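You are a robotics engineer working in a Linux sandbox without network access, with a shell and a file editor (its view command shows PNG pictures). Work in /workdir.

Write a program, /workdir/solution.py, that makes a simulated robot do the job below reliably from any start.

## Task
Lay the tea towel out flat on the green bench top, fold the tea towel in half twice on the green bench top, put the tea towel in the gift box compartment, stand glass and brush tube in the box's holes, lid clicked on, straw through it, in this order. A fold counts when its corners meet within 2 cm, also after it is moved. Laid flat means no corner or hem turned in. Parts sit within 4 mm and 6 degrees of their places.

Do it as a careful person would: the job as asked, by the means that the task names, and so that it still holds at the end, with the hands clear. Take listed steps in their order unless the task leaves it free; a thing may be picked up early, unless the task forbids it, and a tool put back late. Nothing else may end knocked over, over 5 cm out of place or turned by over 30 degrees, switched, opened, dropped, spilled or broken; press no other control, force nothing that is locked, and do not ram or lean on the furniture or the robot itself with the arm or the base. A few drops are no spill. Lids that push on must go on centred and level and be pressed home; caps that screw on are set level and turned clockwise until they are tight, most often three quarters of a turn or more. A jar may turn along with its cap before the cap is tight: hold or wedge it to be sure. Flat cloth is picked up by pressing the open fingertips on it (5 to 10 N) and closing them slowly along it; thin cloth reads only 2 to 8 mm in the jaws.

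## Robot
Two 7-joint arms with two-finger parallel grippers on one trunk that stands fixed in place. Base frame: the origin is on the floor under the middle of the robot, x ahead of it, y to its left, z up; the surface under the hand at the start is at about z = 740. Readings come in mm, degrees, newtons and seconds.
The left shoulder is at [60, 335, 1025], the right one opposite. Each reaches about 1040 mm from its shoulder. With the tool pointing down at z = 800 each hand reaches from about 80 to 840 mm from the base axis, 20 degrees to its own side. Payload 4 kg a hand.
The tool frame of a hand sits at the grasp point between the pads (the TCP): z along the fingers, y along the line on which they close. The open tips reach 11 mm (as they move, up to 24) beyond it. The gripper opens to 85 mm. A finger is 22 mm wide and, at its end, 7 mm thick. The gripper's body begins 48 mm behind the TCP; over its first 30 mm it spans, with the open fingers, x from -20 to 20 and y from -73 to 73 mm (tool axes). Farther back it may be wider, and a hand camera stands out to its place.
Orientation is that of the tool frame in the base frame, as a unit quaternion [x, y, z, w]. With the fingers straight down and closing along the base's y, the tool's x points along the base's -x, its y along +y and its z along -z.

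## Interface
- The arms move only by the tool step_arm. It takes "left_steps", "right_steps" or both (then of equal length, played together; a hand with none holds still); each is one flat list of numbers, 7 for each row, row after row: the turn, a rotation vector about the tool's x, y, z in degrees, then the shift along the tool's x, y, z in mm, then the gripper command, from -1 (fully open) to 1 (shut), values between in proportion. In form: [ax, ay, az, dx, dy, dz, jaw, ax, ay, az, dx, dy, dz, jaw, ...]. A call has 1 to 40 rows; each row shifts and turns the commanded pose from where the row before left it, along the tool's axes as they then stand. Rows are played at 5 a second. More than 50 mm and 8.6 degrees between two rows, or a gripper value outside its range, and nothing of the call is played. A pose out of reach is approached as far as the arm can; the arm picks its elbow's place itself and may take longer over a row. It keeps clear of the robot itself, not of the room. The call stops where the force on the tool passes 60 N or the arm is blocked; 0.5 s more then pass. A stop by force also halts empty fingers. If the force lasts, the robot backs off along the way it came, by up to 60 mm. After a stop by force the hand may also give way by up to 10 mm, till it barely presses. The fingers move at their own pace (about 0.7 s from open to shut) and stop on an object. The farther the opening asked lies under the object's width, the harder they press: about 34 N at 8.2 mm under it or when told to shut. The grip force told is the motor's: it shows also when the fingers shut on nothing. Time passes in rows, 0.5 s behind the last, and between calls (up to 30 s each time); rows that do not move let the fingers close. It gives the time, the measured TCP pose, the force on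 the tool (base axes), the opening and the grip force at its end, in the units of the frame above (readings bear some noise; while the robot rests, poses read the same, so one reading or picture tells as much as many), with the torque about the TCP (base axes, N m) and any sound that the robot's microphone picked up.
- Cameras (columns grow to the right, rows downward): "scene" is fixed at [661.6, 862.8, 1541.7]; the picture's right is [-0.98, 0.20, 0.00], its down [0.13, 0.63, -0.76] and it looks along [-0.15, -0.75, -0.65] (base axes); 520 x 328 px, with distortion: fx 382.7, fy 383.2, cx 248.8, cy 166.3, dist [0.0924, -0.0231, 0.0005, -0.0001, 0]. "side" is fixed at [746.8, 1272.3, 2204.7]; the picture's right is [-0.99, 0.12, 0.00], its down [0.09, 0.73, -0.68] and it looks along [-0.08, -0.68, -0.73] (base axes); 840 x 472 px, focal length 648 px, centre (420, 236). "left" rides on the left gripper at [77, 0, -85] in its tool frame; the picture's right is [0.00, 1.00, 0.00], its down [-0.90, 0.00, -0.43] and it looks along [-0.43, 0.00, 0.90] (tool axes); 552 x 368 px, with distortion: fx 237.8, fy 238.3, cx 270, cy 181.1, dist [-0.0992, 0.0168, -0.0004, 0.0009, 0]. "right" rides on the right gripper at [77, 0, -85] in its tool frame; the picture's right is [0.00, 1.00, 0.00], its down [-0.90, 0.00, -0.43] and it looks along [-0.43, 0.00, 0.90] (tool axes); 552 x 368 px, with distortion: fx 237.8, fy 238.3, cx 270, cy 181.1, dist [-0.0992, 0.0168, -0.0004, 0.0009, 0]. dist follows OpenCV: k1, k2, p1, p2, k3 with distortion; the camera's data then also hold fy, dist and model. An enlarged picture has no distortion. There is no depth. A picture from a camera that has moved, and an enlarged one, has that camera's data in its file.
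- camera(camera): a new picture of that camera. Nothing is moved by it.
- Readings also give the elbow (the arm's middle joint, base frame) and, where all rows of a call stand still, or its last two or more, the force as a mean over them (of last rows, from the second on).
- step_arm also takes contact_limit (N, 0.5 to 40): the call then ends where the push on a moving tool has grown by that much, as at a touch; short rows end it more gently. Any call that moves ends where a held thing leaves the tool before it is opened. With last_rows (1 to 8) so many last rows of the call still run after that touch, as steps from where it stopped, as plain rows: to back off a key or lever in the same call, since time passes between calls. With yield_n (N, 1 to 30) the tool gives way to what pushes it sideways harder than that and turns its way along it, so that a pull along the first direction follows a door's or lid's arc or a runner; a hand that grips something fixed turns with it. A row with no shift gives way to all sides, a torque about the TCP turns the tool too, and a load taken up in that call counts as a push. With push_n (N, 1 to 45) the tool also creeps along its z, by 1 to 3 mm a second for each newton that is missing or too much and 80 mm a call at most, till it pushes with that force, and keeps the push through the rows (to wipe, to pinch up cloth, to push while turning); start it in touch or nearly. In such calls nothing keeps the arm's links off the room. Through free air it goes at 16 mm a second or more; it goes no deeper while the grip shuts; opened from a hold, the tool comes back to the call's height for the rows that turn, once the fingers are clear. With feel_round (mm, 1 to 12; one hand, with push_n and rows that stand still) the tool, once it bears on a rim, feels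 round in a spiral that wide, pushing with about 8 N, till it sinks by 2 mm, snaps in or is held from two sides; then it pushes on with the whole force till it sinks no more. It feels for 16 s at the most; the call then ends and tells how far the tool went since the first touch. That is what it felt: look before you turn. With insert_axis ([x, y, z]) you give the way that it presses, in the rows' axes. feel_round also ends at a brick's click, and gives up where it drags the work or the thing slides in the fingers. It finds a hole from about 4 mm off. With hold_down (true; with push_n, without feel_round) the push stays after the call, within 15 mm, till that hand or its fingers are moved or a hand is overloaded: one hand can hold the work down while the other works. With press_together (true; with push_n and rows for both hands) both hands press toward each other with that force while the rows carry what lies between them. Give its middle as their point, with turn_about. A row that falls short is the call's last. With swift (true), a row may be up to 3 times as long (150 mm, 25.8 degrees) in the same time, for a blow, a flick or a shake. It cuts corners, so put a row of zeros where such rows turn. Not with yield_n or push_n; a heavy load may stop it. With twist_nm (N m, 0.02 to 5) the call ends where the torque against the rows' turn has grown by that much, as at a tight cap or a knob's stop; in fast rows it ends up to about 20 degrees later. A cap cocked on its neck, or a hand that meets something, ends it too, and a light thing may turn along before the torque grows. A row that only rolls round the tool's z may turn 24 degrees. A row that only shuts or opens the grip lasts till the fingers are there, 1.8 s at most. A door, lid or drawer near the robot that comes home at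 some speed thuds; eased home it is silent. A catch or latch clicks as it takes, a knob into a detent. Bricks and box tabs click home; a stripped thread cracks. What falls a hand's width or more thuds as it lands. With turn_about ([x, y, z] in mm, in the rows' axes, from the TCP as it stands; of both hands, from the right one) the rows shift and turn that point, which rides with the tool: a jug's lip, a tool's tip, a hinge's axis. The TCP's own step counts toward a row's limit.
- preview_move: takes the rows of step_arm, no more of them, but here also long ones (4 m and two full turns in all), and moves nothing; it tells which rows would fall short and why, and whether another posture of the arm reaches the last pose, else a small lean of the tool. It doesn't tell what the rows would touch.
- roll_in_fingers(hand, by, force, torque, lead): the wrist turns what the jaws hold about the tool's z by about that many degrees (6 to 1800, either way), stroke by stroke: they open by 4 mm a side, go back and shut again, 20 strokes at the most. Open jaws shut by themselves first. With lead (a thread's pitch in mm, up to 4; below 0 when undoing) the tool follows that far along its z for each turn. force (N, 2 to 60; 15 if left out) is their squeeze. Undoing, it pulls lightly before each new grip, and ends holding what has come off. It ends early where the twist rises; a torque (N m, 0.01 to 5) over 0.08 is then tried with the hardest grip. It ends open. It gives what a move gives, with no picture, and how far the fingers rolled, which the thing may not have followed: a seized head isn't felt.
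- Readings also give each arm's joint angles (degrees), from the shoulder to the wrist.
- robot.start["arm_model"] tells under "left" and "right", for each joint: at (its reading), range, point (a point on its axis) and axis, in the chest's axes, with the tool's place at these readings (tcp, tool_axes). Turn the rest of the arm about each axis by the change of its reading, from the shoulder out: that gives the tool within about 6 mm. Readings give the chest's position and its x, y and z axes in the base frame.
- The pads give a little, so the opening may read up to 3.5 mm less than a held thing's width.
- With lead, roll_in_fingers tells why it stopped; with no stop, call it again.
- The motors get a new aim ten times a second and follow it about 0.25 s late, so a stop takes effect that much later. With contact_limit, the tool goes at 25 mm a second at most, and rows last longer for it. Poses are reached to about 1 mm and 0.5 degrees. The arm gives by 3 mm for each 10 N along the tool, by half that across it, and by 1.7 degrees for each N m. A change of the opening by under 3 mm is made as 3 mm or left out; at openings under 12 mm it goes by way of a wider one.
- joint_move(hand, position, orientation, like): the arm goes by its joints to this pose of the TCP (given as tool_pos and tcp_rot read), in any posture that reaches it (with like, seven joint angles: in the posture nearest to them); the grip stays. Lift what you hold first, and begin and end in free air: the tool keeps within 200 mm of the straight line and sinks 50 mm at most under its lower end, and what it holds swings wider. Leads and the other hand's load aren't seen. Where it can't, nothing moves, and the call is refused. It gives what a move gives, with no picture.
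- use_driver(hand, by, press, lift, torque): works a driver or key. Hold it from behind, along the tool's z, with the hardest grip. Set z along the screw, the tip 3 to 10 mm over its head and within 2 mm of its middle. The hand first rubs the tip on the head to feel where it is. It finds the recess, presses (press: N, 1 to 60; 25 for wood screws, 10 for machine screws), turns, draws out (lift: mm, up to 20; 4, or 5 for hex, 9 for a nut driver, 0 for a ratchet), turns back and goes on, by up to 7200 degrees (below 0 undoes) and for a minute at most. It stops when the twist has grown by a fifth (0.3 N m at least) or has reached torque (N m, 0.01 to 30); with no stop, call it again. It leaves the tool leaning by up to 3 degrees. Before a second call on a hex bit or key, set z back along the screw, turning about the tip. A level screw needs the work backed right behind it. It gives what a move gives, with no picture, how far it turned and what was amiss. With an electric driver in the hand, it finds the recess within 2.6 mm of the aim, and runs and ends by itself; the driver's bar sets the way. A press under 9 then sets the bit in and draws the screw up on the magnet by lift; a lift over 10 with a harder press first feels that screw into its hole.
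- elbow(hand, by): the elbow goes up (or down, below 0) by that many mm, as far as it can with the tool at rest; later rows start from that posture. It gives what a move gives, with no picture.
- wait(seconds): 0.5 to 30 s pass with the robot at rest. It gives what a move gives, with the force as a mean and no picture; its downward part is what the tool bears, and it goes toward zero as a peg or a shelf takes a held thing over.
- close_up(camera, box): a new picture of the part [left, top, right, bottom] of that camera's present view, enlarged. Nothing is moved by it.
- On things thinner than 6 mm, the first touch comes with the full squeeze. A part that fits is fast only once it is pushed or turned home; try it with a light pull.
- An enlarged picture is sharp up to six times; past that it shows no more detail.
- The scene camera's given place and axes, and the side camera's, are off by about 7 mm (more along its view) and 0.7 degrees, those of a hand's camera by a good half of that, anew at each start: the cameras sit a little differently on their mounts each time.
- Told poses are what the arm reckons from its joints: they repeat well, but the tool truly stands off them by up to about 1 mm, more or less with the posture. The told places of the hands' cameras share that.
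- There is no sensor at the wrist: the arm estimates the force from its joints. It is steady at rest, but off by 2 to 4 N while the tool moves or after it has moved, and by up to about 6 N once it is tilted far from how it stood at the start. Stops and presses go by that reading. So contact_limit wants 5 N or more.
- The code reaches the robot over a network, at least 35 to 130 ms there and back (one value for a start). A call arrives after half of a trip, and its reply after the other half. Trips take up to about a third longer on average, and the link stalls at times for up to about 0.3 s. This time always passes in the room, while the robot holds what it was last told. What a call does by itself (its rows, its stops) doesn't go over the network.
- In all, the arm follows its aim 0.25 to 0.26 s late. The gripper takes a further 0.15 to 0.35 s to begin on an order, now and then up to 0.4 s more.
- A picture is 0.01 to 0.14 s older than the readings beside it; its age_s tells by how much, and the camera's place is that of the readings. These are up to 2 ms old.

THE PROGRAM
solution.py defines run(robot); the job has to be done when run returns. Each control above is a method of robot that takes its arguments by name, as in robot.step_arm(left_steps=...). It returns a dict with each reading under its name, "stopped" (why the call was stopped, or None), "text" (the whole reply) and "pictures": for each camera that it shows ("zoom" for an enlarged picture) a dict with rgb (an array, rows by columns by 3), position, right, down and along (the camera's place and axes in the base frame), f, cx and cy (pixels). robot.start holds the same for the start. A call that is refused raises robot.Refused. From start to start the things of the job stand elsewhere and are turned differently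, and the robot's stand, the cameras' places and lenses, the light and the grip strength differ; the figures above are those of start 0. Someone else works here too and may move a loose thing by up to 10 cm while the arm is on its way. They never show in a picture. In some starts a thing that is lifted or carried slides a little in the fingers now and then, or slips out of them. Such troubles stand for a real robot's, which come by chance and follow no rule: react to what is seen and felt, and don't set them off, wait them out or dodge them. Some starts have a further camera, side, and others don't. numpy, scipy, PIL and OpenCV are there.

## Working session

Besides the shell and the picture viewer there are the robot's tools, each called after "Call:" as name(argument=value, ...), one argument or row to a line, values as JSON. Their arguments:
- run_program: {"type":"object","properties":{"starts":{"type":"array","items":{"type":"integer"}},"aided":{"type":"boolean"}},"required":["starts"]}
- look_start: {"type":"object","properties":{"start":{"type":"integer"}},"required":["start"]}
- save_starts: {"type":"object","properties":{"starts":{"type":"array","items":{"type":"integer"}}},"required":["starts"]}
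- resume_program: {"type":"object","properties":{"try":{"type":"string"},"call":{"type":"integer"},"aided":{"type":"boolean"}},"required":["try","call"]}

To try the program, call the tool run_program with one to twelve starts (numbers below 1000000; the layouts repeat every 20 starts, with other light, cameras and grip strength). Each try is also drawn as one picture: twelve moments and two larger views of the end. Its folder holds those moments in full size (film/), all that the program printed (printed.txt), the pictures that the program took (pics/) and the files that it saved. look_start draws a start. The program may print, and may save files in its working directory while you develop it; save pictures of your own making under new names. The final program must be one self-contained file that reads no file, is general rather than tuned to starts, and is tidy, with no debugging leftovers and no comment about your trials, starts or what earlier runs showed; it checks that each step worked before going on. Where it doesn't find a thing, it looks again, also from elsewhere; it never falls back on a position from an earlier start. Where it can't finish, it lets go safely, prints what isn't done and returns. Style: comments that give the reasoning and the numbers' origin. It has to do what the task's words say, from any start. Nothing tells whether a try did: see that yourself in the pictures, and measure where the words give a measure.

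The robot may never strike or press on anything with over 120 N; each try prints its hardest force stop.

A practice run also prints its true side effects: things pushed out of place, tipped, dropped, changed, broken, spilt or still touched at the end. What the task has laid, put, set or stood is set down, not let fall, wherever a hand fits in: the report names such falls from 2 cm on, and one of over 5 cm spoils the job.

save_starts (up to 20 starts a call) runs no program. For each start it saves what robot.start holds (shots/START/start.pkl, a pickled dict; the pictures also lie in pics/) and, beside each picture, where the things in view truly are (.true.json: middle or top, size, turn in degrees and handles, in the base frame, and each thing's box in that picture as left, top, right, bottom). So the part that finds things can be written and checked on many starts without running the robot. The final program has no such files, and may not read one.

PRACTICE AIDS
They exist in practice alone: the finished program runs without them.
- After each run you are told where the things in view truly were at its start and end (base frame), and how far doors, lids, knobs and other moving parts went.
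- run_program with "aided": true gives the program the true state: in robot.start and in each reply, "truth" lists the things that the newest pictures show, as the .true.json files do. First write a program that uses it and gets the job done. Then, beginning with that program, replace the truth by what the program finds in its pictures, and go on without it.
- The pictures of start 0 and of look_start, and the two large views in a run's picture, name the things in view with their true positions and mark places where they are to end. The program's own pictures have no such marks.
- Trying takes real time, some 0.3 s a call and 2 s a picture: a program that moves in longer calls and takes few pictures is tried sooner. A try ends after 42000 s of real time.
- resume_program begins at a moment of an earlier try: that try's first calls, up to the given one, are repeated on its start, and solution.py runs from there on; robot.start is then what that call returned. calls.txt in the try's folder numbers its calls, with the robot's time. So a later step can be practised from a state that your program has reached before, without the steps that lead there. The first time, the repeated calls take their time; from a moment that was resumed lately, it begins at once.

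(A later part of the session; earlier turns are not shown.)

```bash
cd /workdir; cat f/d_eyes.py f/e_scene.py f/f_towel.py
```

```text
# ---------------------------------------------------------------- finding things
# Pictures are balanced so that the bench has this colour; the classes are then told by the ratios
# red/green and blue/green: bench 0.75 and 0.91, insert 1.2 and 0.74, lid 1.42 and 0.68, tray 0.68 and 1.55.

BENCH_COLOUR = np.array([78., 104., 95.])


def ratios(rgb):
    green = np.maximum(rgb[..., 1], 1)
    return rgb[..., 0] / green, rgb[..., 2] / green, green


def is_green(rgb):
    r, b, g = ratios(rgb)
    return (r < 0.86) & (b < 1.15) & (g > 25)


def is_white(rgb):
    r, b, g = ratios(rgb)
    return (abs(r - 1) < 0.12) & (abs(b - 1) < 0.13) & (g > 95)


def is_brown(rgb):
    r, b, g = ratios(rgb)
    return (r > 1.08) & (r < 1.33) & (b < 0.85) & (g > 55)


def is_orange(rgb):
    r, b, g = ratios(rgb)
    return (r > 1.28) & (b < 0.82) & (g > 35)


def is_blue(rgb):
    r, b, g = ratios(rgb)
    return (b > 1.25) & (r < 0.85) & (g > 25)


def is_dark(rgb):
    return np.nan_to_num(rgb.max(-1), nan=255) < 55


def is_dark_line(rgb):
    grey = np.nan_to_num(rgb.mean(-1), nan=80)
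    return np.tanh(cv2.morphologyEx(grey, cv2.MORPH_BLACKHAT, np.ones((9, 9))) / 25)


def square(centre, half, step):
    """A 2D array of points round centre; rows run along -x and columns along -y, as seen from above."""
    span = np.arange(half, -half - 0.01, -step)
    return np.stack(np.meshgrid(span, span, indexing='ij'), -1) + centre


def blobs(mask, grid):
    """The points of each connected patch, the largest first."""
    count, labels, stats, _ = cv2.connectedComponentsWithStats(mask.astype(np.uint8))
    return [grid[labels == i] for i in 1 + np.argsort(-stats[1:, cv2.CC_STAT_AREA])[:8]]


def rectangle(points):
    """Centre, long axis, length and width of the smallest rectangle round the points."""
    centre, (a, b), angle = cv2.minAreaRect(points.astype(np.float32))
    return np.array(centre), toward(angle if a >= b else angle + 90), max(a, b), min(a, b)


def gap(points, corners):
    """How far each point lies outside the rectangle with these corners."""
    centre, axis, long, wide = rectangle(corners)
    return np.linalg.norm(np.maximum(abs((points - centre) @ np.c_[axis, left_of(axis)]) - [long / 2, wide / 2], 0), axis=1)


# A round feature: its height and radius (as triangulated from the hand cameras), the width of its
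# line if it shows as one, its colour class, and the radii between which that class holds and fails.
Round = namedtuple('Round', 'name z radius line colour holds fails')
BIG_HOLE = Round("the glass's hole", 770, 29.5, 0, is_brown, (31, 34), (0, 18))
SMALL_HOLE = Round("the tube's hole", 770, 11.5, 0, is_brown, (13, 20), (0, 10))
GLASS = Round('the glass', 857, 25.45, 1.8, is_dark_line, (24.6, 26), (20, 23))
TUBE = Round('the brush tube', 857, 10.5, 0, is_white, (0, 9), (13, 18))
LID = Round('the lid', 762, 27.5, 0, is_orange, (8, 25), (30, 35))
STRAW = Round('the straw', 900, 3.15, 0, is_dark, (0, 2.4), (3.4, 6))

Sight = namedtuple('Sight', 'xy z pixels')


def find_round(picture, thing, near, search, z=None, share=0.5):
    """Looks for a round feature within search mm of near, first by its colours and then by its edge.
    Gives its centre at the expected height, and the height that its apparent size tells; or None."""
    z = thing.z if z is None else z
    step = float(np.clip(thing.radius / 8, 0.4, 0.6 if thing.line else 1.5))
    outer = max(thing.holds[1], thing.fails[1])
    grid = square(near, search + outer, step)
    radii = np.linalg.norm(square(0, step * np.ceil(outer / step), step), axis=-1)
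    holds, fails = [(radii >= low) & (radii <= high) for low, high in (thing.holds, thing.fails)]
    match = cv2.filter2D(thing.colour(picture.colour(grid, z)).astype(np.float32), -1,
                         holds / holds.sum() - fails / fails.sum(), borderType=cv2.BORDER_CONSTANT)
    match[np.linalg.norm(grid - near, axis=-1) > search] = 0
    for _ in range(3):
        guess = grid.reshape(-1, 2)[match.argmax()]
        if match.max() < 0.15:
            break
        centre, seen, radius, points = picture.circle(guess, z, thing.radius, min(5, thing.radius * 0.6), thing.line)
        if CFG.get('verbose'): log('    round', thing.name, 'match', round(float(match.max()), 2), guess, centre, 'seen', round(seen, 2), 'r', round(radius, 2))  #DBG
        if seen >= share and abs(radius - thing.radius) < 0.6 + 0.03 * thing.radius:
            above = picture.position[2]
            return Sight(centre, above - (above - z) * thing.radius / radius, picture.pixel(points, z))
        match[np.linalg.norm(grid - guess, axis=-1) < 6] = 0
    return None


class Eyes:
    """The hand cameras, with their mounts and colour balance as learnt."""

    def __init__(self, arms):
        self.arms = arms
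        self.mount = {hand: np.zeros(6) for hand in HANDS}
        self.gain = {hand: np.ones(3) for hand in HANDS}
        self.truth = {}  #DBG

    def _picture(self, hand, reply):
        data = next(iter(reply['pictures'].values()))
        rgb = data['rgb'][::3, ::3].astype(float)
        bench = rgb[is_green(rgb * self.gain[hand]) & (rgb[..., 1] > 45)]
        if len(bench) > rgb[..., 0].size / 10:
            self.gain[hand] = BENCH_COLOUR / np.median(bench, axis=0)
        NSHOT[0] += 1; self.truth.update({t['name']: t for t in reply.get('truth', [])}); self.fresh = {t['name']: t for t in reply.get('truth', [])}  #DBG
        tag = CFG.pop('tag', ''); cv2.imwrite(f's{NSHOT[0]:02d}_{tag}.png', data['rgb'][..., ::-1])  #DBG
        pickle.dump(dict(data={k: v for k, v in data.items() if k != 'rgb'}, mount=self.mount[hand], gain=self.gain[hand], truth=self.fresh, hand=hand, aim=self.arms.aim, t=self.arms.state['time_s']), open(f's{NSHOT[0]:02d}_{tag}.pkl', 'wb'))  #DBG
        return Picture(data, self.mount[hand], self.gain[hand])

    def wide(self, hand='left'):
        return self._picture(hand, self.arms.robot.camera(camera=hand))

    def ahead(self, hand='left'):
        """An enlarged picture of the part of the view that lies clear of the fingers."""
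        return self._picture(hand, self.arms.robot.close_up(camera=hand, box=[85, 0, 465, 226]))

    def close(self, xy, z, half, hand='left'):
        """An enlarged picture that shows about half mm all round a point."""
        rotation = self.arms.rotation(hand)
        c, s = toward(CAMERA_TILT)
        axes = rotation.apply([[0, 1, 0], [-c, 0, -s], [-s, 0, c]])
        x, y, depth = axes @ (np.array([*xy, z]) - self.arms.position(hand) - rotation.apply(CAMERA))
        scale = 238 / max(depth, 30)  # the focal length in pixels, near enough to frame the picture
        size = int(np.clip(half * scale, 46, 183))
        u, v = int(np.clip(276 + x * scale, size, 551 - size)), int(np.clip(184 + y * scale, size, 367 - size))
        return self._picture(hand, self.arms.robot.close_up(camera=hand, box=[u - size, v - size, u + size, v + size]))

    def calibrate(self, hand, tray):
        """A camera sits up to 8 mm off its told place. Three views of the parts in the tray, from
        different sides and heights, agree only with the true mount."""
        things, sights = (LID, TUBE, GLASS), []
        for yaw, height in ((90, 1090), (170, 1120), (250, 1075)):
            self.arms.move(**{hand: view_aim(tray + [20, 0], height, yaw if hand == 'left' else -yaw, tilt=14)})
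            CFG['tag'] = 'calib'  #DBG
            picture = self.close(tray, 810, 175, hand)
            bare = {key: value for key, value in picture.data.items() if key != 'rgb'}
            sights += [(k, bare, sight) for k, thing in enumerate(things)
                       if (sight := find_round(picture, thing, tray, 160))]

        # The mount's roll only turns each picture about the tray, which these views hardly tell; it is left at 0.
        def misses(p):
            return [np.linalg.norm(Picture(bare, np.r_[p[:5], 0]).place(sight.pixels, things[k].z) - p[5 + 2 * k:7 + 2 * k], axis=1)
                    - things[k].radius for k, bare, sight in sights]

        first = {k: sight.xy for k, _, sight in sights}
        while len(sights) >= 6:
            # The priors are the stated spreads (4 mm, 0.4 degrees) against 0.5 mm for an edge point.
            fit = least_squares(lambda p: np.concatenate([p[:3] / 4, p[3:5] / 0.4, *misses(p)]),
                                np.r_[np.zeros(5), np.ravel([first.get(k, tray) for k in range(3)])], loss='soft_l1', f_scale=0.6)
            errors = [np.sqrt(np.mean(miss ** 2)) for miss in misses(fit.x)]
            log('calib', hand, fit.x[:5].round(2).tolist(), len(sights), 'worst', round(max(errors), 2), [(fit.x[5 + 2 * k:7 + 2 * k] - self.truth[n]['centre'][:2]).round(1).tolist() for k, n in enumerate(('dark gift lid', 'green brush tube', 'gift glass')) if n in self.truth])  #DBG
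            if max(errors) < 0.8:
                self.mount[hand] = np.r_[fit.x[:5], 0]
                return True
            del sights[np.argmax(errors)]  # such as one that the picture's border cut
        return False


# ---------------------------------------------------------------- box and tray

# big and small are the holes; axis points from the insert into the compartment.
Box = namedtuple('Box', 'big small axis insert compartment corners')
Tray = namedtuple('Tray', 'centre axis corners')
BOX_RIM = BENCH + 40
PARKED = [400, -430, 1080, -150, 0, 0, 85]  # the right hand, out of the left one's way and view
LOOKOUTS = ((520, 80), (480, -100), (600, 200))


def corners_of(centre, axis, long, wide):
    return np.array([centre + a * long / 2 * axis + b * wide / 2 * left_of(axis) for a in (-1, 1) for b in (-1, 1)])


def box_in(eyes, picture, hand):
    """The box, told by its brown insert (280 x 70) and the two holes in it, 80 mm apart; or None."""
    grid = square(np.array([560., 50.]), 480, 2)
    for points in blobs(is_brown(picture.colour(grid, BIG_HOLE.z)), grid):
        middle, along, long, wide = rectangle(points)
        if not (200 < long < 320 and 45 < wide < 110):
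            continue
        CFG['tag'] = 'insert'  #DBG
        closer = eyes.close(middle, BIG_HOLE.z, 165, hand)
        big = find_round(closer, BIG_HOLE, middle, 130)
        small = big and find_round(closer, SMALL_HOLE, big.xy + 80 * np.sign((middle - big.xy) @ along) * along, 20)
        if small:
            along = unit(small.xy - big.xy)
            insert = small.xy + 15.5 * along
            sides = [picture.colour(square(insert + 100 * sign * left_of(along), 30, 3), BENCH + 10) for sign in (1, -1)]
            axis = left_of(along) * (1 if is_white(sides[0]).mean() > is_white(sides[1]).mean() else -1)
            # The box is 300 x 290; its middle lies 109 mm and the compartment's 145 mm from the holes' line.
            return Box(big.xy, small.xy, axis, insert, insert + 145 * axis, corners_of(insert + 109 * axis, axis, 300, 290))
    return None


def tray_in(picture):
    """The blue tray (280 x 95), its axis pointing away from the lid's end, else to the right; or None."""
    grid = square(np.array([500., 0.]), 400, 2)
    blue = cv2.morphologyEx(is_blue(picture.colour(grid, BENCH + 10)).astype(np.uint8), cv2.MORPH_CLOSE, np.ones((9, 9)))
    for points in blobs(blue, grid):
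        centre, axis, long, wide = rectangle(points)
        if 240 < long < 330 and 75 < wide < 130:
            lid = [is_orange(picture.colour(square(centre + s * 100 * axis, 20, 2), LID.z)).mean() for s in (1, -1)]
            axis = axis * (np.sign(lid[1] - lid[0]) if max(lid) > 0.3 else -np.sign(axis[1]))
            return Tray(centre, axis, corners_of(centre, axis, 280, 95))
    return None


def survey(arms, eyes, hand='left'):
    """Finds box and tray from high above, from further places if need be."""
    box = tray = None
    for place in LOOKOUTS:
        arms.unwind(hand)
        arms.move(**{'right': PARKED, hand: view_aim(place, 1280, 165 if hand == 'left' else -195)})
        CFG['tag'] = 'survey'  #DBG
        picture = eyes.wide(hand)
        box, tray = box or box_in(eyes, picture, hand), tray or tray_in(picture)
        if box and tray:
            log('survey box', box.compartment, heading(box.axis), 'tray', tray.centre, heading(tray.axis), 'true', [(eyes.truth[n].get('top') or eyes.truth[n]['centre'])[:2] + [eyes.truth[n]['yaw']] for n in ('gift box compartment', 'narrow parts tray') if n in eyes.truth])  #DBG
            return box, tray
    raise Failed('the %s was not found' % ('tray' if box else 'gift box'))


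# ---------------------------------------------------------------- seeing the towel
# The towel is white with red stripes, a double one along each long hem and a single one along each
# short hem. Its size is as measured when it lies flat.

LONG, SHORT = 435., 290.
CLOTH_TOP = BENCH + 3


def is_cloth(rgb):
    return (ratios(rgb)[0] > 0.87) & (rgb[..., 0] > 85)


def is_red(rgb):
    r, b, _ = ratios(rgb)
    return (r > 1.4) & (b > 0.8)


def bench_edge(picture):
    """The x of the bench's near edge to the left of the robot, where dark floor turns into green; or None."""
    grid = square(np.array([270., 660.]), 130, 0.5)[::-1]
    colours = picture.colour(grid, BENCH)
    green = is_green(colours) & (colours[..., 1] > 0.75 * BENCH_COLOUR[1])
    floor = ~green & (colours[..., 0] < 90)
    steps = cv2.blur(green.astype(np.float32), (1, 21), anchor=(0, 0)) * cv2.blur(floor.astype(np.float32), (1, 21), anchor=(0, 20))
    found = grid[steps.argmax(0), 0, 0][steps.max(0) > 0.7]
    return float(np.median(found)) if len(found) > 60 else None


class Towel:
    """The towel as one picture shows it: the bright patch with the most red in it, laid on a grid."""
    STEP = 1.5

    def __init__(self, picture, centre, nearest_x, box=None, z=CLOTH_TOP):
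        self.grid = square(np.asarray(centre, float), 390, self.STEP)
        colours = picture.colour(self.grid, z)
        bright = (is_cloth(colours) & (self.grid[..., 0] > nearest_x)).astype(np.uint8)
        if box:  # as white as the towel: blot out its foot and its rim
            both = np.vstack([box.corners, picture.place(picture.pixel(box.corners, BOX_RIM), z)])
            hull = cv2.convexHull(np.int32(self._index(both)[:, ::-1]))
            cv2.polylines(cv2.fillConvexPoly(bright, hull, 0), [hull], True, 0, 12)
        bright = cv2.morphologyEx(bright, cv2.MORPH_CLOSE, np.ones((3, 3)))
        count, labels = cv2.connectedComponents(bright)
        reds = np.bincount(labels[is_red(colours)], minlength=count + 1)[1:]
        self.seen = reds.max() * self.STEP ** 2 > 300
        if not self.seen:
            return
        border = max(cv2.findContours((labels == 1 + reds.argmax()).astype(np.uint8), cv2.RETR_EXTERNAL,
                                      cv2.CHAIN_APPROX_NONE)[0], key=len)
        self.cloth = cv2.fillPoly(np.zeros_like(bright), [border], 1) > 0
        self.white = self.cloth & (colours[..., 1] > 0.72 * np.nanmedian(colours[self.cloth][:, 1])) & (ratios(colours)[0] < 1.15)
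        self.red = self.cloth & is_red(colours)
        self.outline = self.grid[border[:, 0, 1], border[:, 0, 0]]
        self.whole = not np.isnan(colours[cv2.dilate(self.cloth.astype(np.uint8), np.ones((7, 7))) > 0]).any()
        self.area = self.cloth.sum() * self.STEP ** 2
        self.centre, self.axis, self.long, self.wide = rectangle(self.outline)

    def _index(self, points):
        return np.round((self.grid[0, 0] - points) / self.STEP).astype(int)

    def _cloth_round(self, point, radius):
        points = self.grid[self.cloth]
        return points[np.linalg.norm(points - point, axis=1) < radius]

    def farthest(self, way):
        return self.outline[np.argmax(self.outline @ way)]

    def tongue(self, allowed):
        """The allowed point of the outline that is most likely a free corner: a sharp one, and best
        one at which the stripes cross."""
        disc = np.linalg.norm(square(0, 60, self.STEP), axis=-1) < 60
        share = cv2.filter2D(self.cloth.astype(np.float32), -1, disc / disc.sum(), borderType=cv2.BORDER_CONSTANT)
        blunt, tips = share[tuple(self._index(self.outline).T)] + ~allowed(self.outline), []
        for _ in range(6):
            tip = self.outline[blunt.argmin()]
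            tips.append((blunt.min() - 0.1 * (330 < self.corner_patch(tip) < 650), *tip))
            blunt[np.linalg.norm(self.outline - tip, axis=1) < 40] = 2
        self.tips = tips  #DBG
        return np.array(min(tips)[1:])

    def pointing(self, tip):
        return unit(tip - self._cloth_round(tip, 60).mean(0))

    def corners(self, along):
        """For a rectangular outline whose length lies about along: the corners at its rear end, right and
        left, then those at its front end, left and right."""
        axis = self.axis * np.sign(self.axis @ along)
        return np.array([self.farthest(a * axis + b * left_of(axis)) for a, b in ((-1, -1), (-1, 1), (1, 1), (1, -1))])

    def measures(self):
        """When it lies open with its length along y: its right, near, left and far sides, and by how much
        the diagonal from its far right corner is longer than the other one."""
        corners = self.corners(np.array([0., 1.]))
        return (np.linalg.norm(corners - np.roll(corners, -1, axis=0), axis=1),
                length(corners[0] - corners[2]) - length(corners[1] - corners[3]))

    def frame(self, along):
        """The corners of the rectangle round it, in the same order."""
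        return corners_of(self.centre, self.axis * np.sign(self.axis @ along), self.long, self.wide)[[0, 1, 3, 2]]

    def stripes_slant(self, angle):
        """From -1 to 1: how far the stripes, which cross at right angles, are turned to the left of a heading."""
        along_x, along_y = np.gradient(cv2.GaussianBlur(self.red.astype(np.float32), (0, 0), 1.2))
        return np.average(np.sin(4 * (np.arctan2(along_y, along_x) - np.radians(angle))), weights=np.hypot(along_x, along_y))

    def corner_patch(self, corner):
        """The area of the white patch that the stripes cut off at a corner. It shrinks if the corner is
        turned in, and it is lost if the stripes do not cross there."""
        _, labels, stats, middles = cv2.connectedComponentsWithStats(self.white.astype(np.uint8), connectivity=4)
        areas = stats[:, cv2.CC_STAT_AREA] * self.STEP ** 2
        near = np.linalg.norm(middles[:, ::-1] - self._index(corner), axis=1) * self.STEP < 22
        return float(max(areas[near & (areas < 900)], default=0))
```

```bash
cd /workdir; cat f/g_cloth.py; cat dev/ed.py dev/lp.py
```

```text
# ---------------------------------------------------------------- handling cloth

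X, Y = np.array([1., 0.]), np.array([0., 1.])


def tip_aim(hand, xy, height, yaw, opening=0., lean=(0., 0.), way=None, reach=WRIST_REACH):
    """The aim that puts the fingertips' lowest edge at xy, height over the bench. The hand leans further
    along way if the reach asks for it."""
    lean = lean_to_reach(hand, np.array([*xy, BENCH + 24 + height]), lean, way, reach)
    tip = np.array([*xy, BENCH + height + 9 * np.sin(np.radians(length(lean)))])
    return np.array([*(tip - tip_length(opening) * finger_axis(lean)), yaw, *lean, opening])


def level_way(hand, xy, yaw):
    """The way in which a hand can lean for reach while both its fingertips stay level."""
    return toward(yaw) * np.sign(toward(yaw) @ (xy - SHOULDER[hand][:2]))


def with_jaw(aim, opening):
    """The gripper lags a row behind the arm, so it is often told the next row's opening."""
    return np.r_[aim[:6], opening]


def between(keys, parts):
    keys = np.array(keys, float)
    return [a + (b - a) * (i + 1) / parts for a, b in zip(keys, keys[1:]) for i in range(parts)]


def hover(arms, aims):
    """Brings hands to these aims from above; if they come from afar, then over the height of the straw."""
    paths = {}
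    for hand, aim in aims.items():
        arms.unwind(hand)
        now = arms.aim[hand]
        clear = 950 if length(aim[:2] - now[:2]) > 200 and min(aim[1], now[1]) < 280 else 810
        paths[hand] = [raised(hand, now, clear), raised(hand, aim, clear), aim]
    arms.move(keep=True, **paths)


def holds(arms, hand):
    """Two layers read 2 to 3 mm in the jaws and four about 5; empty jaws read under 0.7."""
    return arms.aim[hand][6] == 0 and 0.9 < arms.opening(hand) < 25


# The middle between the fingertips goes from start to end while they shut from the opening; level
# is the height of what the cloth lies on.
Pinch = namedtuple('Pinch', 'start end yaw opening level', defaults=[0])
PRESS = 2.4  # mm under the bench's top, which gives 5 to 10 N


def tip_pinch(tip, way, yaw, more):
    """Takes a corner that points along way from both its sides."""
    at = tip - (24 + 5 * more) * way
    return Pinch(at, at, yaw, 58 + 8 * more)


def hem_pinch(corner, along, inward, usual_yaw, more):
    """Takes a hem beside its corner. The outer finger starts on the bench and pushes the hem up against
    the inner one, which stays where it is."""
    opening = 52 + 8 * more
    start = corner + 23 * along + (opening / 2 - 6) * inward
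    return Pinch(start, start + (opening / 2 - 4) * inward, nearest(heading(along), usual_yaw, 180), opening)


def pinch_aim(hand, spot, opening, height):
    travel, tilt = spot.end - spot.start, np.zeros(2)
    if length(travel):  # the outer finger has to be the lower one; the tilt also adds some reach
        tilt = lean_to_reach(hand, np.array([*spot.end, BENCH + 24]), 2 * unit(travel), travel, 724)
        outward = unit(travel) @ unit(spot.end - SHOULDER[hand][:2]) > 0.7
        tilt = unit(tilt) * min(length(tilt), 7 if outward else 2)
    at = spot.start + travel * min(1, (spot.opening - opening) / (spot.opening - 4))
    height += spot.level + 0.6 * np.radians(length(tilt)) * max(0, opening / 2 - 9)
    return tip_aim(hand, at, height, spot.yaw, opening, tilt, level_way(hand, spot.start, spot.yaw), 724)


def pinch(arms, spots):
    """Presses the open fingertips on the cloth, shuts them along it and lifts a little. Gives the hands that missed."""
    at = lambda height: {hand: pinch_aim(hand, spot, spot.opening, height) for hand, spot in spots.items()}
    hover(arms, at(55))
    arms.move(speed=30, keep=True, **at(9))
    arms.move(speed=6, keep=True, **at(-PRESS))
    f0 = {h: arms.force(h)[2] for h in spots}  #DBG
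    count, paths = int(np.ceil((max(spot.opening for spot in spots.values()) - 14) / 11.5)), {}
    for hand, spot in spots.items():
        openings = [*np.linspace(spot.opening, 14, count + 1), 0, 0]
        path = [with_jaw(pinch_aim(hand, spot, a, -PRESS), b) for a, b in zip(openings, openings[1:])]
        # Rows that stand still would wait for the fingers, so each one shifts a little.
        if length(spot.end - spot.start):
            path[0][:2] += 2 * unit(spot.end - spot.start)
        else:
            for i in range(count + 1):
                path[i][:2] += (2 if i == 0 else (-1) ** i) * toward(spot.yaw)
        paths[hand] = path + [pinch_aim(hand, spot, 0, height) for height in (2 - PRESS, 3, 13, 25)]
    arms.move(**paths)
    for h in spots: log('  PINCH', h, 'OK' if holds(arms, h) else 'MISS', spots[h].start, 'yaw', round(spots[h].yaw), 'W', spots[h].opening, 'lean', arms.aim[h][4:6], 'F', f0[h], 'w', arms.opening(h))  #DBG
    missed = [hand for hand in spots if not holds(arms, hand)]
    if missed:
        arms.move(**{hand: arms.shifted(hand, opening=spots[hand].opening) for hand in missed})
    return missed


def take(arms, spots_for):
    """Pinches at spots_for(0); a hand that misses tries again, with a wider and deeper pinch."""
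    todo = list(spots_for(0))
    for more in range(3):
        todo = pinch(arms, {hand: spots_for(more)[hand] for hand in todo})
        if not todo:
            return
    raise Failed('the towel could not be pinched')


def set_down(arms, hand):
    """Lowers the cloth that a hand holds to the bench, opens and rises."""
    xy, aim = arms.tip(hand)[:2], arms.aim[hand]
    slant = abs(arms.rotation(hand).apply([0, 1, 0])[2]) * 17
    at = lambda height, opening: tip_aim(hand, xy, height, aim[3], opening, aim[4:6])
    arms.move(**{hand: [at(15, 0), at(10, 0), with_jaw(at(10, 0), 34), at(11 + slant, 34), at(21 + slant, 34), at(85, 34)]})


class Line:
    """Both hands as they hold one line of the towel. A pose is x and y of the line's middle, the fingertips'
    height, the heading from the right hand to the left one, their distance, and the angle by which
    the fingers point away from the robot."""

    def __init__(self, arms):
        right, left = arms.tip('right'), arms.tip('left')
        middle, across = (right + left) / 2, (left - right)[:2]
        self.arms, self.span = arms, length(across)
        self.pose = np.array([*middle[:2], middle[2] - BENCH, heading(across), self.span, 0])
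        self.yaw = {hand: arms.aim[hand][3] - heading(across) for hand in HANDS}

    def _aim(self, hand, pose, opening=0.):
        xy = pose[:2] + (1 if hand == 'left' else -1) * pose[4] / 2 * toward(pose[3])
        lean = -pose[5] * left_of(toward(pose[3]))
        if hand == 'right':  # close to the trunk its wrist has to keep off the left shoulder
            lean = lean + unit(xy - SHOULDER[hand][:2]) * np.clip((300 - xy[0]) / 4, 0, 25) * np.clip(pose[2] / 120, 0, 1)
        return tip_aim(hand, xy, pose[2], pose[3] + self.yaw[hand], opening, lean, reach=705)

    def go(self, poses, speed, rest=0):
        paths = {hand: [] for hand in HANDS}
        for pose in poses:
            step = np.nan_to_num(pose - self.pose)
            way = length(step[:3]) + abs(np.radians(step[3])) * self.pose[4] / 2 + abs(step[4]) / 2
            count = int(np.ceil(max(1, way / speed, abs(step[3]) / 7, abs(step[5]) / 7)))
            for hand in HANDS:
                paths[hand] += [self._aim(hand, self.pose + step * (i + 1) / count) for i in range(count)]
            self.pose = self.pose + step
        self.arms.move(speed=49, rest=rest, **paths)
        if not all(holds(self.arms, hand) for hand in HANDS):
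            raise Failed('the towel slipped out of the fingers')

    def let_go(self, rows):
        """Each row gives the shift along x, the rise, the opening that the fingers have by then and the one
        they are told."""
        self.arms.move(**{hand: [with_jaw(self._aim(hand, self.pose + [ahead, 0, rise, 0, 0, 0], opening), told)
                                 for ahead, rise, opening, told in rows] for hand in HANDS})


def slide(arms, paths, height):
    """Presses the open fingertips on the cloth and slides it along the bench. A path is a start and an end,
    each x, y and yaw. All layers under the fingertips move as one."""
    at = lambda hand, p, z: tip_aim(hand, p[:2], z, p[2], 85, way=level_way(hand, np.array(p[:2]), p[2]), reach=705)
    hover(arms, {hand: at(hand, path[0], 60) for hand, path in paths.items()})
    arms.move(speed=30, keep=True, **{hand: at(hand, path[0], 16) for hand, path in paths.items()})
    arms.move(speed=6, keep=True, **{hand: at(hand, path[0], height) for hand, path in paths.items()})
    f0 = [arms.force(h)[2] for h in paths]  #DBG
    steps = [np.subtract(end, start) for start, end in paths.values()]
    count = int(np.ceil(max(max(1, length(step[:2]) / 14, abs(step[2]) / 5) for step in steps)))
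    arms.move(keep=True, rest=1, **{hand: [at(hand, p, height) for p in between(path, count)] for hand, path in paths.items()})
    log('  slide', [np.round(p).tolist() for p in paths.values()], 'F', f0, [arms.force(h).tolist() for h in paths])  #DBG
    arms.move(speed=[8, 40], **{hand: [at(hand, path[1], 14), at(hand, path[1], 70)] for hand, path in paths.items()})


def stroke(arms, corners, pulls):
    """Strokes each corner outward with the shut fingertips, just over the cloth, which unrolls a curled one.
    First they may press on the cloth and pull it so far, which draws out a ridge that runs across."""
    paths, speeds = [], []
    for (corner, out), pull in zip(corners, pulls):
        yaw = nearest(heading(out) + 90, 180 + heading(corner - SHOULDER['left'][:2]), 180)
        keys = [(-58, 45, 45), (-58, 10, 25)] + [(-58, -1.5, 6), (pull - 58, -1.5, 11)] * (pull > 0)
        keys += [(pull - 48, 2.8, 13), (pull + 12, 2.8, 16), (pull + 20, 45, 45)]
        paths += [tip_aim('left', corner + ahead * out, height, yaw) for ahead, height, _ in keys]
        speeds += [speed for *_, speed in keys]
    hover(arms, {'left': paths[0]})
    arms.move(left=paths, speed=speeds)


def pad_aim(point, yaw, lean, opening):
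    """For a leaned hand with one finger under the other: the aim that puts the lower pad's tip at a point."""
    across = orientation(yaw, *lean).apply([0, 1, 0])
    tcp = point - tip_length(opening) * finger_axis(lean) + opening / 2 * across * np.sign(across[2])
    return np.array([*tcp, yaw, *lean, opening])


def clamp(arms, at):
    """Takes cloth that stands out over the bench's edge by its faces, which unlike a pinch leaves its layers
    as they lie. The lower finger comes in well under the cloth, which may droop, rises to at, and the upper one shuts on it."""
    aim = lambda back, rise, opening=80., tilt=57: pad_aim(np.array([at[0] - back, at[1], BENCH + rise]), 270, tilt * X, opening)
    hover(arms, {'left': aim(60, 70, tilt=30)})
    arms.move(left=[aim(65, -5), aim(60, -42)], keep=True)
    arms.move(left=aim(0, -42), speed=14, keep=True)
    arms.move(left=[aim(0, -2, opening) for opening in np.linspace(80, 0, 8)] + [aim(0, rise, 0) for rise in (0, 2, 4)],
              speed=11, keep=True)
    log('  CLAMP', arms.opening('left'), arms.force('left'), [int(q) for q in arms.state['left_joint angles']])  #DBG
    if not holds(arms, 'left'):
        raise Failed("the towel could not be taken at the bench's edge")


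def lead(arms, aims, speed, rest=0, **other):
    """Moves the cloth that the left hand holds."""
    arms.move(left=aims, speed=speed, rest=rest, keep=True, **other)
    if not holds(arms, 'left'):
        raise Failed('the towel slipped out of the fingers')


def unclamp(arms):
    """Opens a little and draws the lower finger out from under the cloth."""
    aim, tip = arms.aim['left'].copy(), arms.tip('left')
    at = lambda back, rise, opening=24: pad_aim(tip + [*(-back * unit(aim[4:6])), rise], aim[3], aim[4:6], opening)
    arms.move(left=[with_jaw(at(0, 2, 0), 24), at(1, 2), at(3, 2), at(10, 3), at(26, 12)], speed=10, keep=True)
    xy, height = arms.tip('left')[:2], arms.tip('left')[2] - BENCH
    arms.move(left=[tip_aim('left', xy, height + up, aim[3], 24, share * aim[4:6]) for up, share in ((40, 0.8), (130, 0))], speed=35)


def sub(f,a,b,n=1):
    s=open(f).read(); assert s.count(a)>=1,(f,a[:60]); assert n!=1 or s.count(a)==1,(f,a[:60],s.count(a)); open(f,'w').write(s.replace(a,b))
def cut(f,a,b,new):
    s=open(f).read(); i=s.index(a); j=s.index(b,i) if b else len(s); open(f,'w').write(s[:i]+new+s[j:])
import pickle,sys,glob
exec(''.join(open(f).read() for f in sorted(glob.glob('/workdir/f/[a-s]_*.py'))))
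np.set_printoptions(suppress=True,precision=1,linewidth=200)
log=print
def load(f):
    d=pickle.load(open(f[:-4]+'.pkl','rb')); d['data']['rgb']=cv2.imread(f[:-4]+'.png')[...,::-1]
    return Picture(d['data'],d['mount'],d['gain']),d
```

```bash
cd /workdir; sed -n '/TOWEL DONE/,$p' runs/039_start604/log.txt | cut -c1-330; echo ------; sed -n '/TOWEL DONE/,$p' runs/039_start612/log.txt | cut -c1-330
```

```text
TOWEL DONE 444.6 real 4309
survey box [652.1, -2.3] -70.5 tray [364.5, -63.8] -91.0 true [[653.0, -5.0, -71.0], [366.0, -65.0, -91.0]]
pick the glass [366.7, -45.5] [-0.1, 0.9, 858.2] [[366.0, -47.0]]
  grip 56.2 20.9 [1.1, -1.9, 2.9] [12, 39, -37, 114, 12, 15, 39]
set the glass [515.5, 102.5] moved [1.3, -0.1] z 767.8 [-30, 37, -51, 105, 7, 39, 62]
  in hand [0.7, 0.4, 2.4] w 56.2 [([0.1, -1.1, 0.1], 0)]
  in hand [0.7, 0.2, 2.5] w 56.2 [([0.8, -1.3, 0.3], 0)]
  lowered [515.0, 102.6, 743.7] to 740.0 [0.8, -0.1, 1.4]
CHECK the glass [0.6, 0.0] 856.6 [([515.0, 101.0, 800.0], 0)]
pick the brush tube [364.2, -171.4] [-0.0, 0.3, 859.5] [[364.0, -173.0]]
  grip 20.9 20.8 [1.3, -0.2, 2.5] [29, 44, -33, 97, 16, 24, 27]
set the brush tube [591.1, 129.4] moved [2.1, 0.3] z 762.9 [-24, 35, -46, 79, 2, 63, 65]
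  in hand [0.5, 0.4, 0.0] w 20.9 [([0.0, -1.5, 0.3], 0)]
  in hand [1.0, -0.4, 0.0] w 20.5 [([0.1, -1.6, -0.4], 0)]
  lowered [591.1, 129.6, 767.3] to 740.0 [-0.7, -1.7, 2.3]
  TEXT the left tool went since the first touch: [0.8, 0.0, -0.2]
  felt [0.7, 1.4, 743.7] [-0.3, 0.8, 8.8]
  lowered [591.7, 130.6, 743.7] to 740.0 [-1.7, 1.2, 14.5]
CHECK the brush tube [1.7, 0.7] 857.2 [([592.0, 129.0, 800.0], 0)]
pick the lid [368.5, 36.9] [-0.1, 0.3, 763.4] [[368.0, 35.0]]
  grip 54.7 21.2 [0.3, -1.7, 2.1] [1, 45, -34, 124, 7, 4, 58]
set the lid [517.2, 103.4] moved [1.2, 0.8] z 857.1 [-26, 36, -46, 105, 3, 37, 66]
  in hand [1.2, 0.3, 2.5] w 54.7 [([-0.1, -1.2, 1.4], 1)]
  in hand [0.6, 0.5, 2.3] w 54.7 [([-0.2, -0.5, 0.6], 1)]
  lowered [517.4, 103.1, 847.3] to 844.0 [-2.6, -0.5, 7.1]
CHECK the lid [0.3, 0.4] 866.4 [([517.0, 102.0, 857.0], 0)]
  TEXT heard: snap
  touch [0.5, -0.4, 864.9] [0.1, -2.1, 3.2] [0.0, 0.0]
  press 15 [0.9, -0.6, 864.7] [1.8, -2.6, 14.0]
CHECK the lid [0.5, -0.4] 866.3 [([517.0, 102.0, 857.0], 0)]
LID True [848.0, 865.0]
pick the straw [365.5, -115.1] [-0.1, 0.9, 911.6] [[365.0, -116.0]]
  grip 7.9 21.1 [-0.2, 0.5, 3.1] [21, 35, -35, 102, 6, 28, 37]
set the straw [518.6, 103.8] moved [0.6, 0.5] z 866.4 [-25, 22, -40, 91, -11, 61, 72]
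  straw [(array([ 0. , -1.5, -0.2]), 0)]
  straw [(array([ 0.3, -0.8,  0.4]), 0)]
  lowered [520.1, 103.8, 864.8] to 745.0 [0.7, -2.0, 2.3]
  TEXT the left tool went since the first touch: [0.0, 0.6, -0.9]
  felt [0.4, 0.3, 863.7] [-0.1, -3.5, 9.2]
  lowered [519.8, 103.9, 863.7] to 745.0 [1.3, -1.2, 2.7]
set the straw [518.2, 103.8] moved [-0.4, 0.1] z 865.9 [-24, 22, -39, 90, -10, 62, 72]
  straw [(array([-0.4, -0.5,  0.8]), 1)]
  straw [(array([-0.2,  0.2,  1.4]), 1)]
  lowered [519.3, 104.6, 863.6] to 745.0 [-0.4, 0.4, 3.2]
  TEXT the left tool went since the first touch: [-4.0, -4.1, -0.8]
  felt [-3.0, -3.9, 862.7] [2.2, -0.7, 7.9]
  lowered [515.5, 99.3, 861.9] to 745.0 [0.7, -0.6, 1.1]
set the straw [518.4, 104.5] moved [0.2, 0.7] z 865.9 [-24, 22, -39, 91, -11, 62, 72]
  straw [(array([-0.6,  1.6,  4.9]), 4)]
  straw [(array([-0.3,  2.8,  5. ]), 4)]
  lowered [519.3, 105.1, 860.3] to 745.0 [0.6, -2.0, 3.3]
  TEXT the left tool went since the first touch: [-5.7, 1.6, 0.0]
  felt [-4.8, 1.7, 860.2] [1.9, -2.0, 9.7]
  lowered [515.2, 105.5, 859.7] to 745.0 [-0.4, 1.0, 2.0]
  SET FAILED the straw did not go into its place [365.5, -115.1]
pick the straw [367.6, -109.2] None [[399.0, -142.0]]
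pick the straw [368.7, -106.4] None [[399.0, -142.0]]
pick the straw [368.3, -105.5] None [[399.0, -142.0]]
pick the straw [368.8, -104.7] None [[399.0, -142.0]]
LOST Traceback (most recent call last):
  File "solution.py", line 1595, in run
    stand(arms, eyes, STRAW_PART, tray, lid)
    ~~~~~^^^^^^^^^^^^^^^^^^^^^^^^^^^^^^^^^^^
  File "solution.py", line 1498, in stand
    grip = pick(arms, eyes, part, lies, tray.axis)
  File "solution.py", line 1395, in pick
    raise Failed(part.top.name + ' could not be gripped')
<run_path>.Failed: the straw could not be gripped

------
TOWEL DONE 307.7 real 3022
survey box [567.4, -44.6] -72.5 tray [296.1, -90.8] -87.9 true [[568.0, -44.0, -72.0], [297.0, -91.0, -88.0]]
pick the glass [296.7, -74.0] [0.1, 0.5, 857.7] [[297.0, -73.0]]
  grip 56.0 22.5 [1.0, 1.9, -0.6] [26, 35, -32, 121, 23, 7, 14]
set the glass [433.1, 64.7] moved [0.1, -0.4] z 766.8 [-33, 34, -62, 118, 16, 30, 46]
  in hand [0.7, 0.8, 2.0] w 56.0 [([-0.1, 1.8, 0.3], 1)]
  in hand [-0.3, 1.0, 1.5] w 56.0 [([-0.6, 2.2, 0.3], 0)]
  lowered [432.3, 65.5, 744.0] to 740.0 [1.5, 1.6, 0.8]
CHECK the glass [-0.7, 1.5] 856.4 [([432.0, 67.0, 800.0], 0)]
pick the brush tube [301.8, -199.8] [0.1, 0.5, 856.5] [[302.0, -199.0]]
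  grip 20.4 23.2 [1.8, 1.0, -0.3] [39, 42, -31, 100, 26, 19, 5]
set the brush tube [509.9, 89.7] moved [0.7, 0.6] z 763.0 [-31, 30, -59, 95, 5, 54, 56]
  in hand [0.5, -0.6, 0.0] w 20.4 [([0.3, 3.6, -0.8], 4)]
  in hand [0.5, 0.4, 0.0] w 20.4 [([-0.1, 4.6, 0.2], 4)]
  lowered [509.3, 89.9, 770.1] to 740.0 [-0.1, 1.4, 2.2]
  TEXT the left tool went since the first touch: [1.6, -3.4, -3.8]
  felt [1.8, -3.6, 766.1] [4.1, 1.7, 6.5]
  lowered [506.8, 86.7, 754.6] to 740.0 [-0.5, 2.5, 0.7]
CHECK the brush tube [-6.0, 11.7] 855.4 [([504.0, 102.0, 800.0], 0)]
LOST Traceback (most recent call last):
  File "solution.py", line 1591, in run
    stand(arms, eyes, TUBE_PART, tray, box.small)
    ~~~~~^^^^^^^^^^^^^^^^^^^^^^^^^^^^^^^^^^^^^^^^
  File "solution.py", line 1513, in stand
    return check_standing(arms, eyes, part, place)
  File "solution.py", line 1490, in check_standing
    raise Failed(top.name + ' does not stand in its place')
<run_path>.Failed: the brush tube does not stand in its place
```

```bash
cd /workdir; ls runs | tail -60 | tr '\n' ' '
```

```text
027_start4 027_start5 027_start7 027_start9 028_start300 028_start302 028_start303 028_start304 028_start305 028_start306 028_start307 028_start309 028_start310 028_start312 028_start314 028_start315 029_start402 029_start403 029_start404 029_start405 029_start406 029_start408 029_start410 029_start413 029_start415 029_start417 029_start418 029_start419 030_start403 031_start403 032_start403 033_start403 034_start403 035_start403 036_start403 037_start403 038_start500 038_start501 038_start503 038_start506 038_start507 038_start509 038_start510 038_start511 038_start512 038_start513 038_start514 038_start516 039_start601 039_start602 039_start604 039_start606 039_start608 039_start609 039_start610 039_start612 039_start613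 039_start614 039_start617 039_start619 
```

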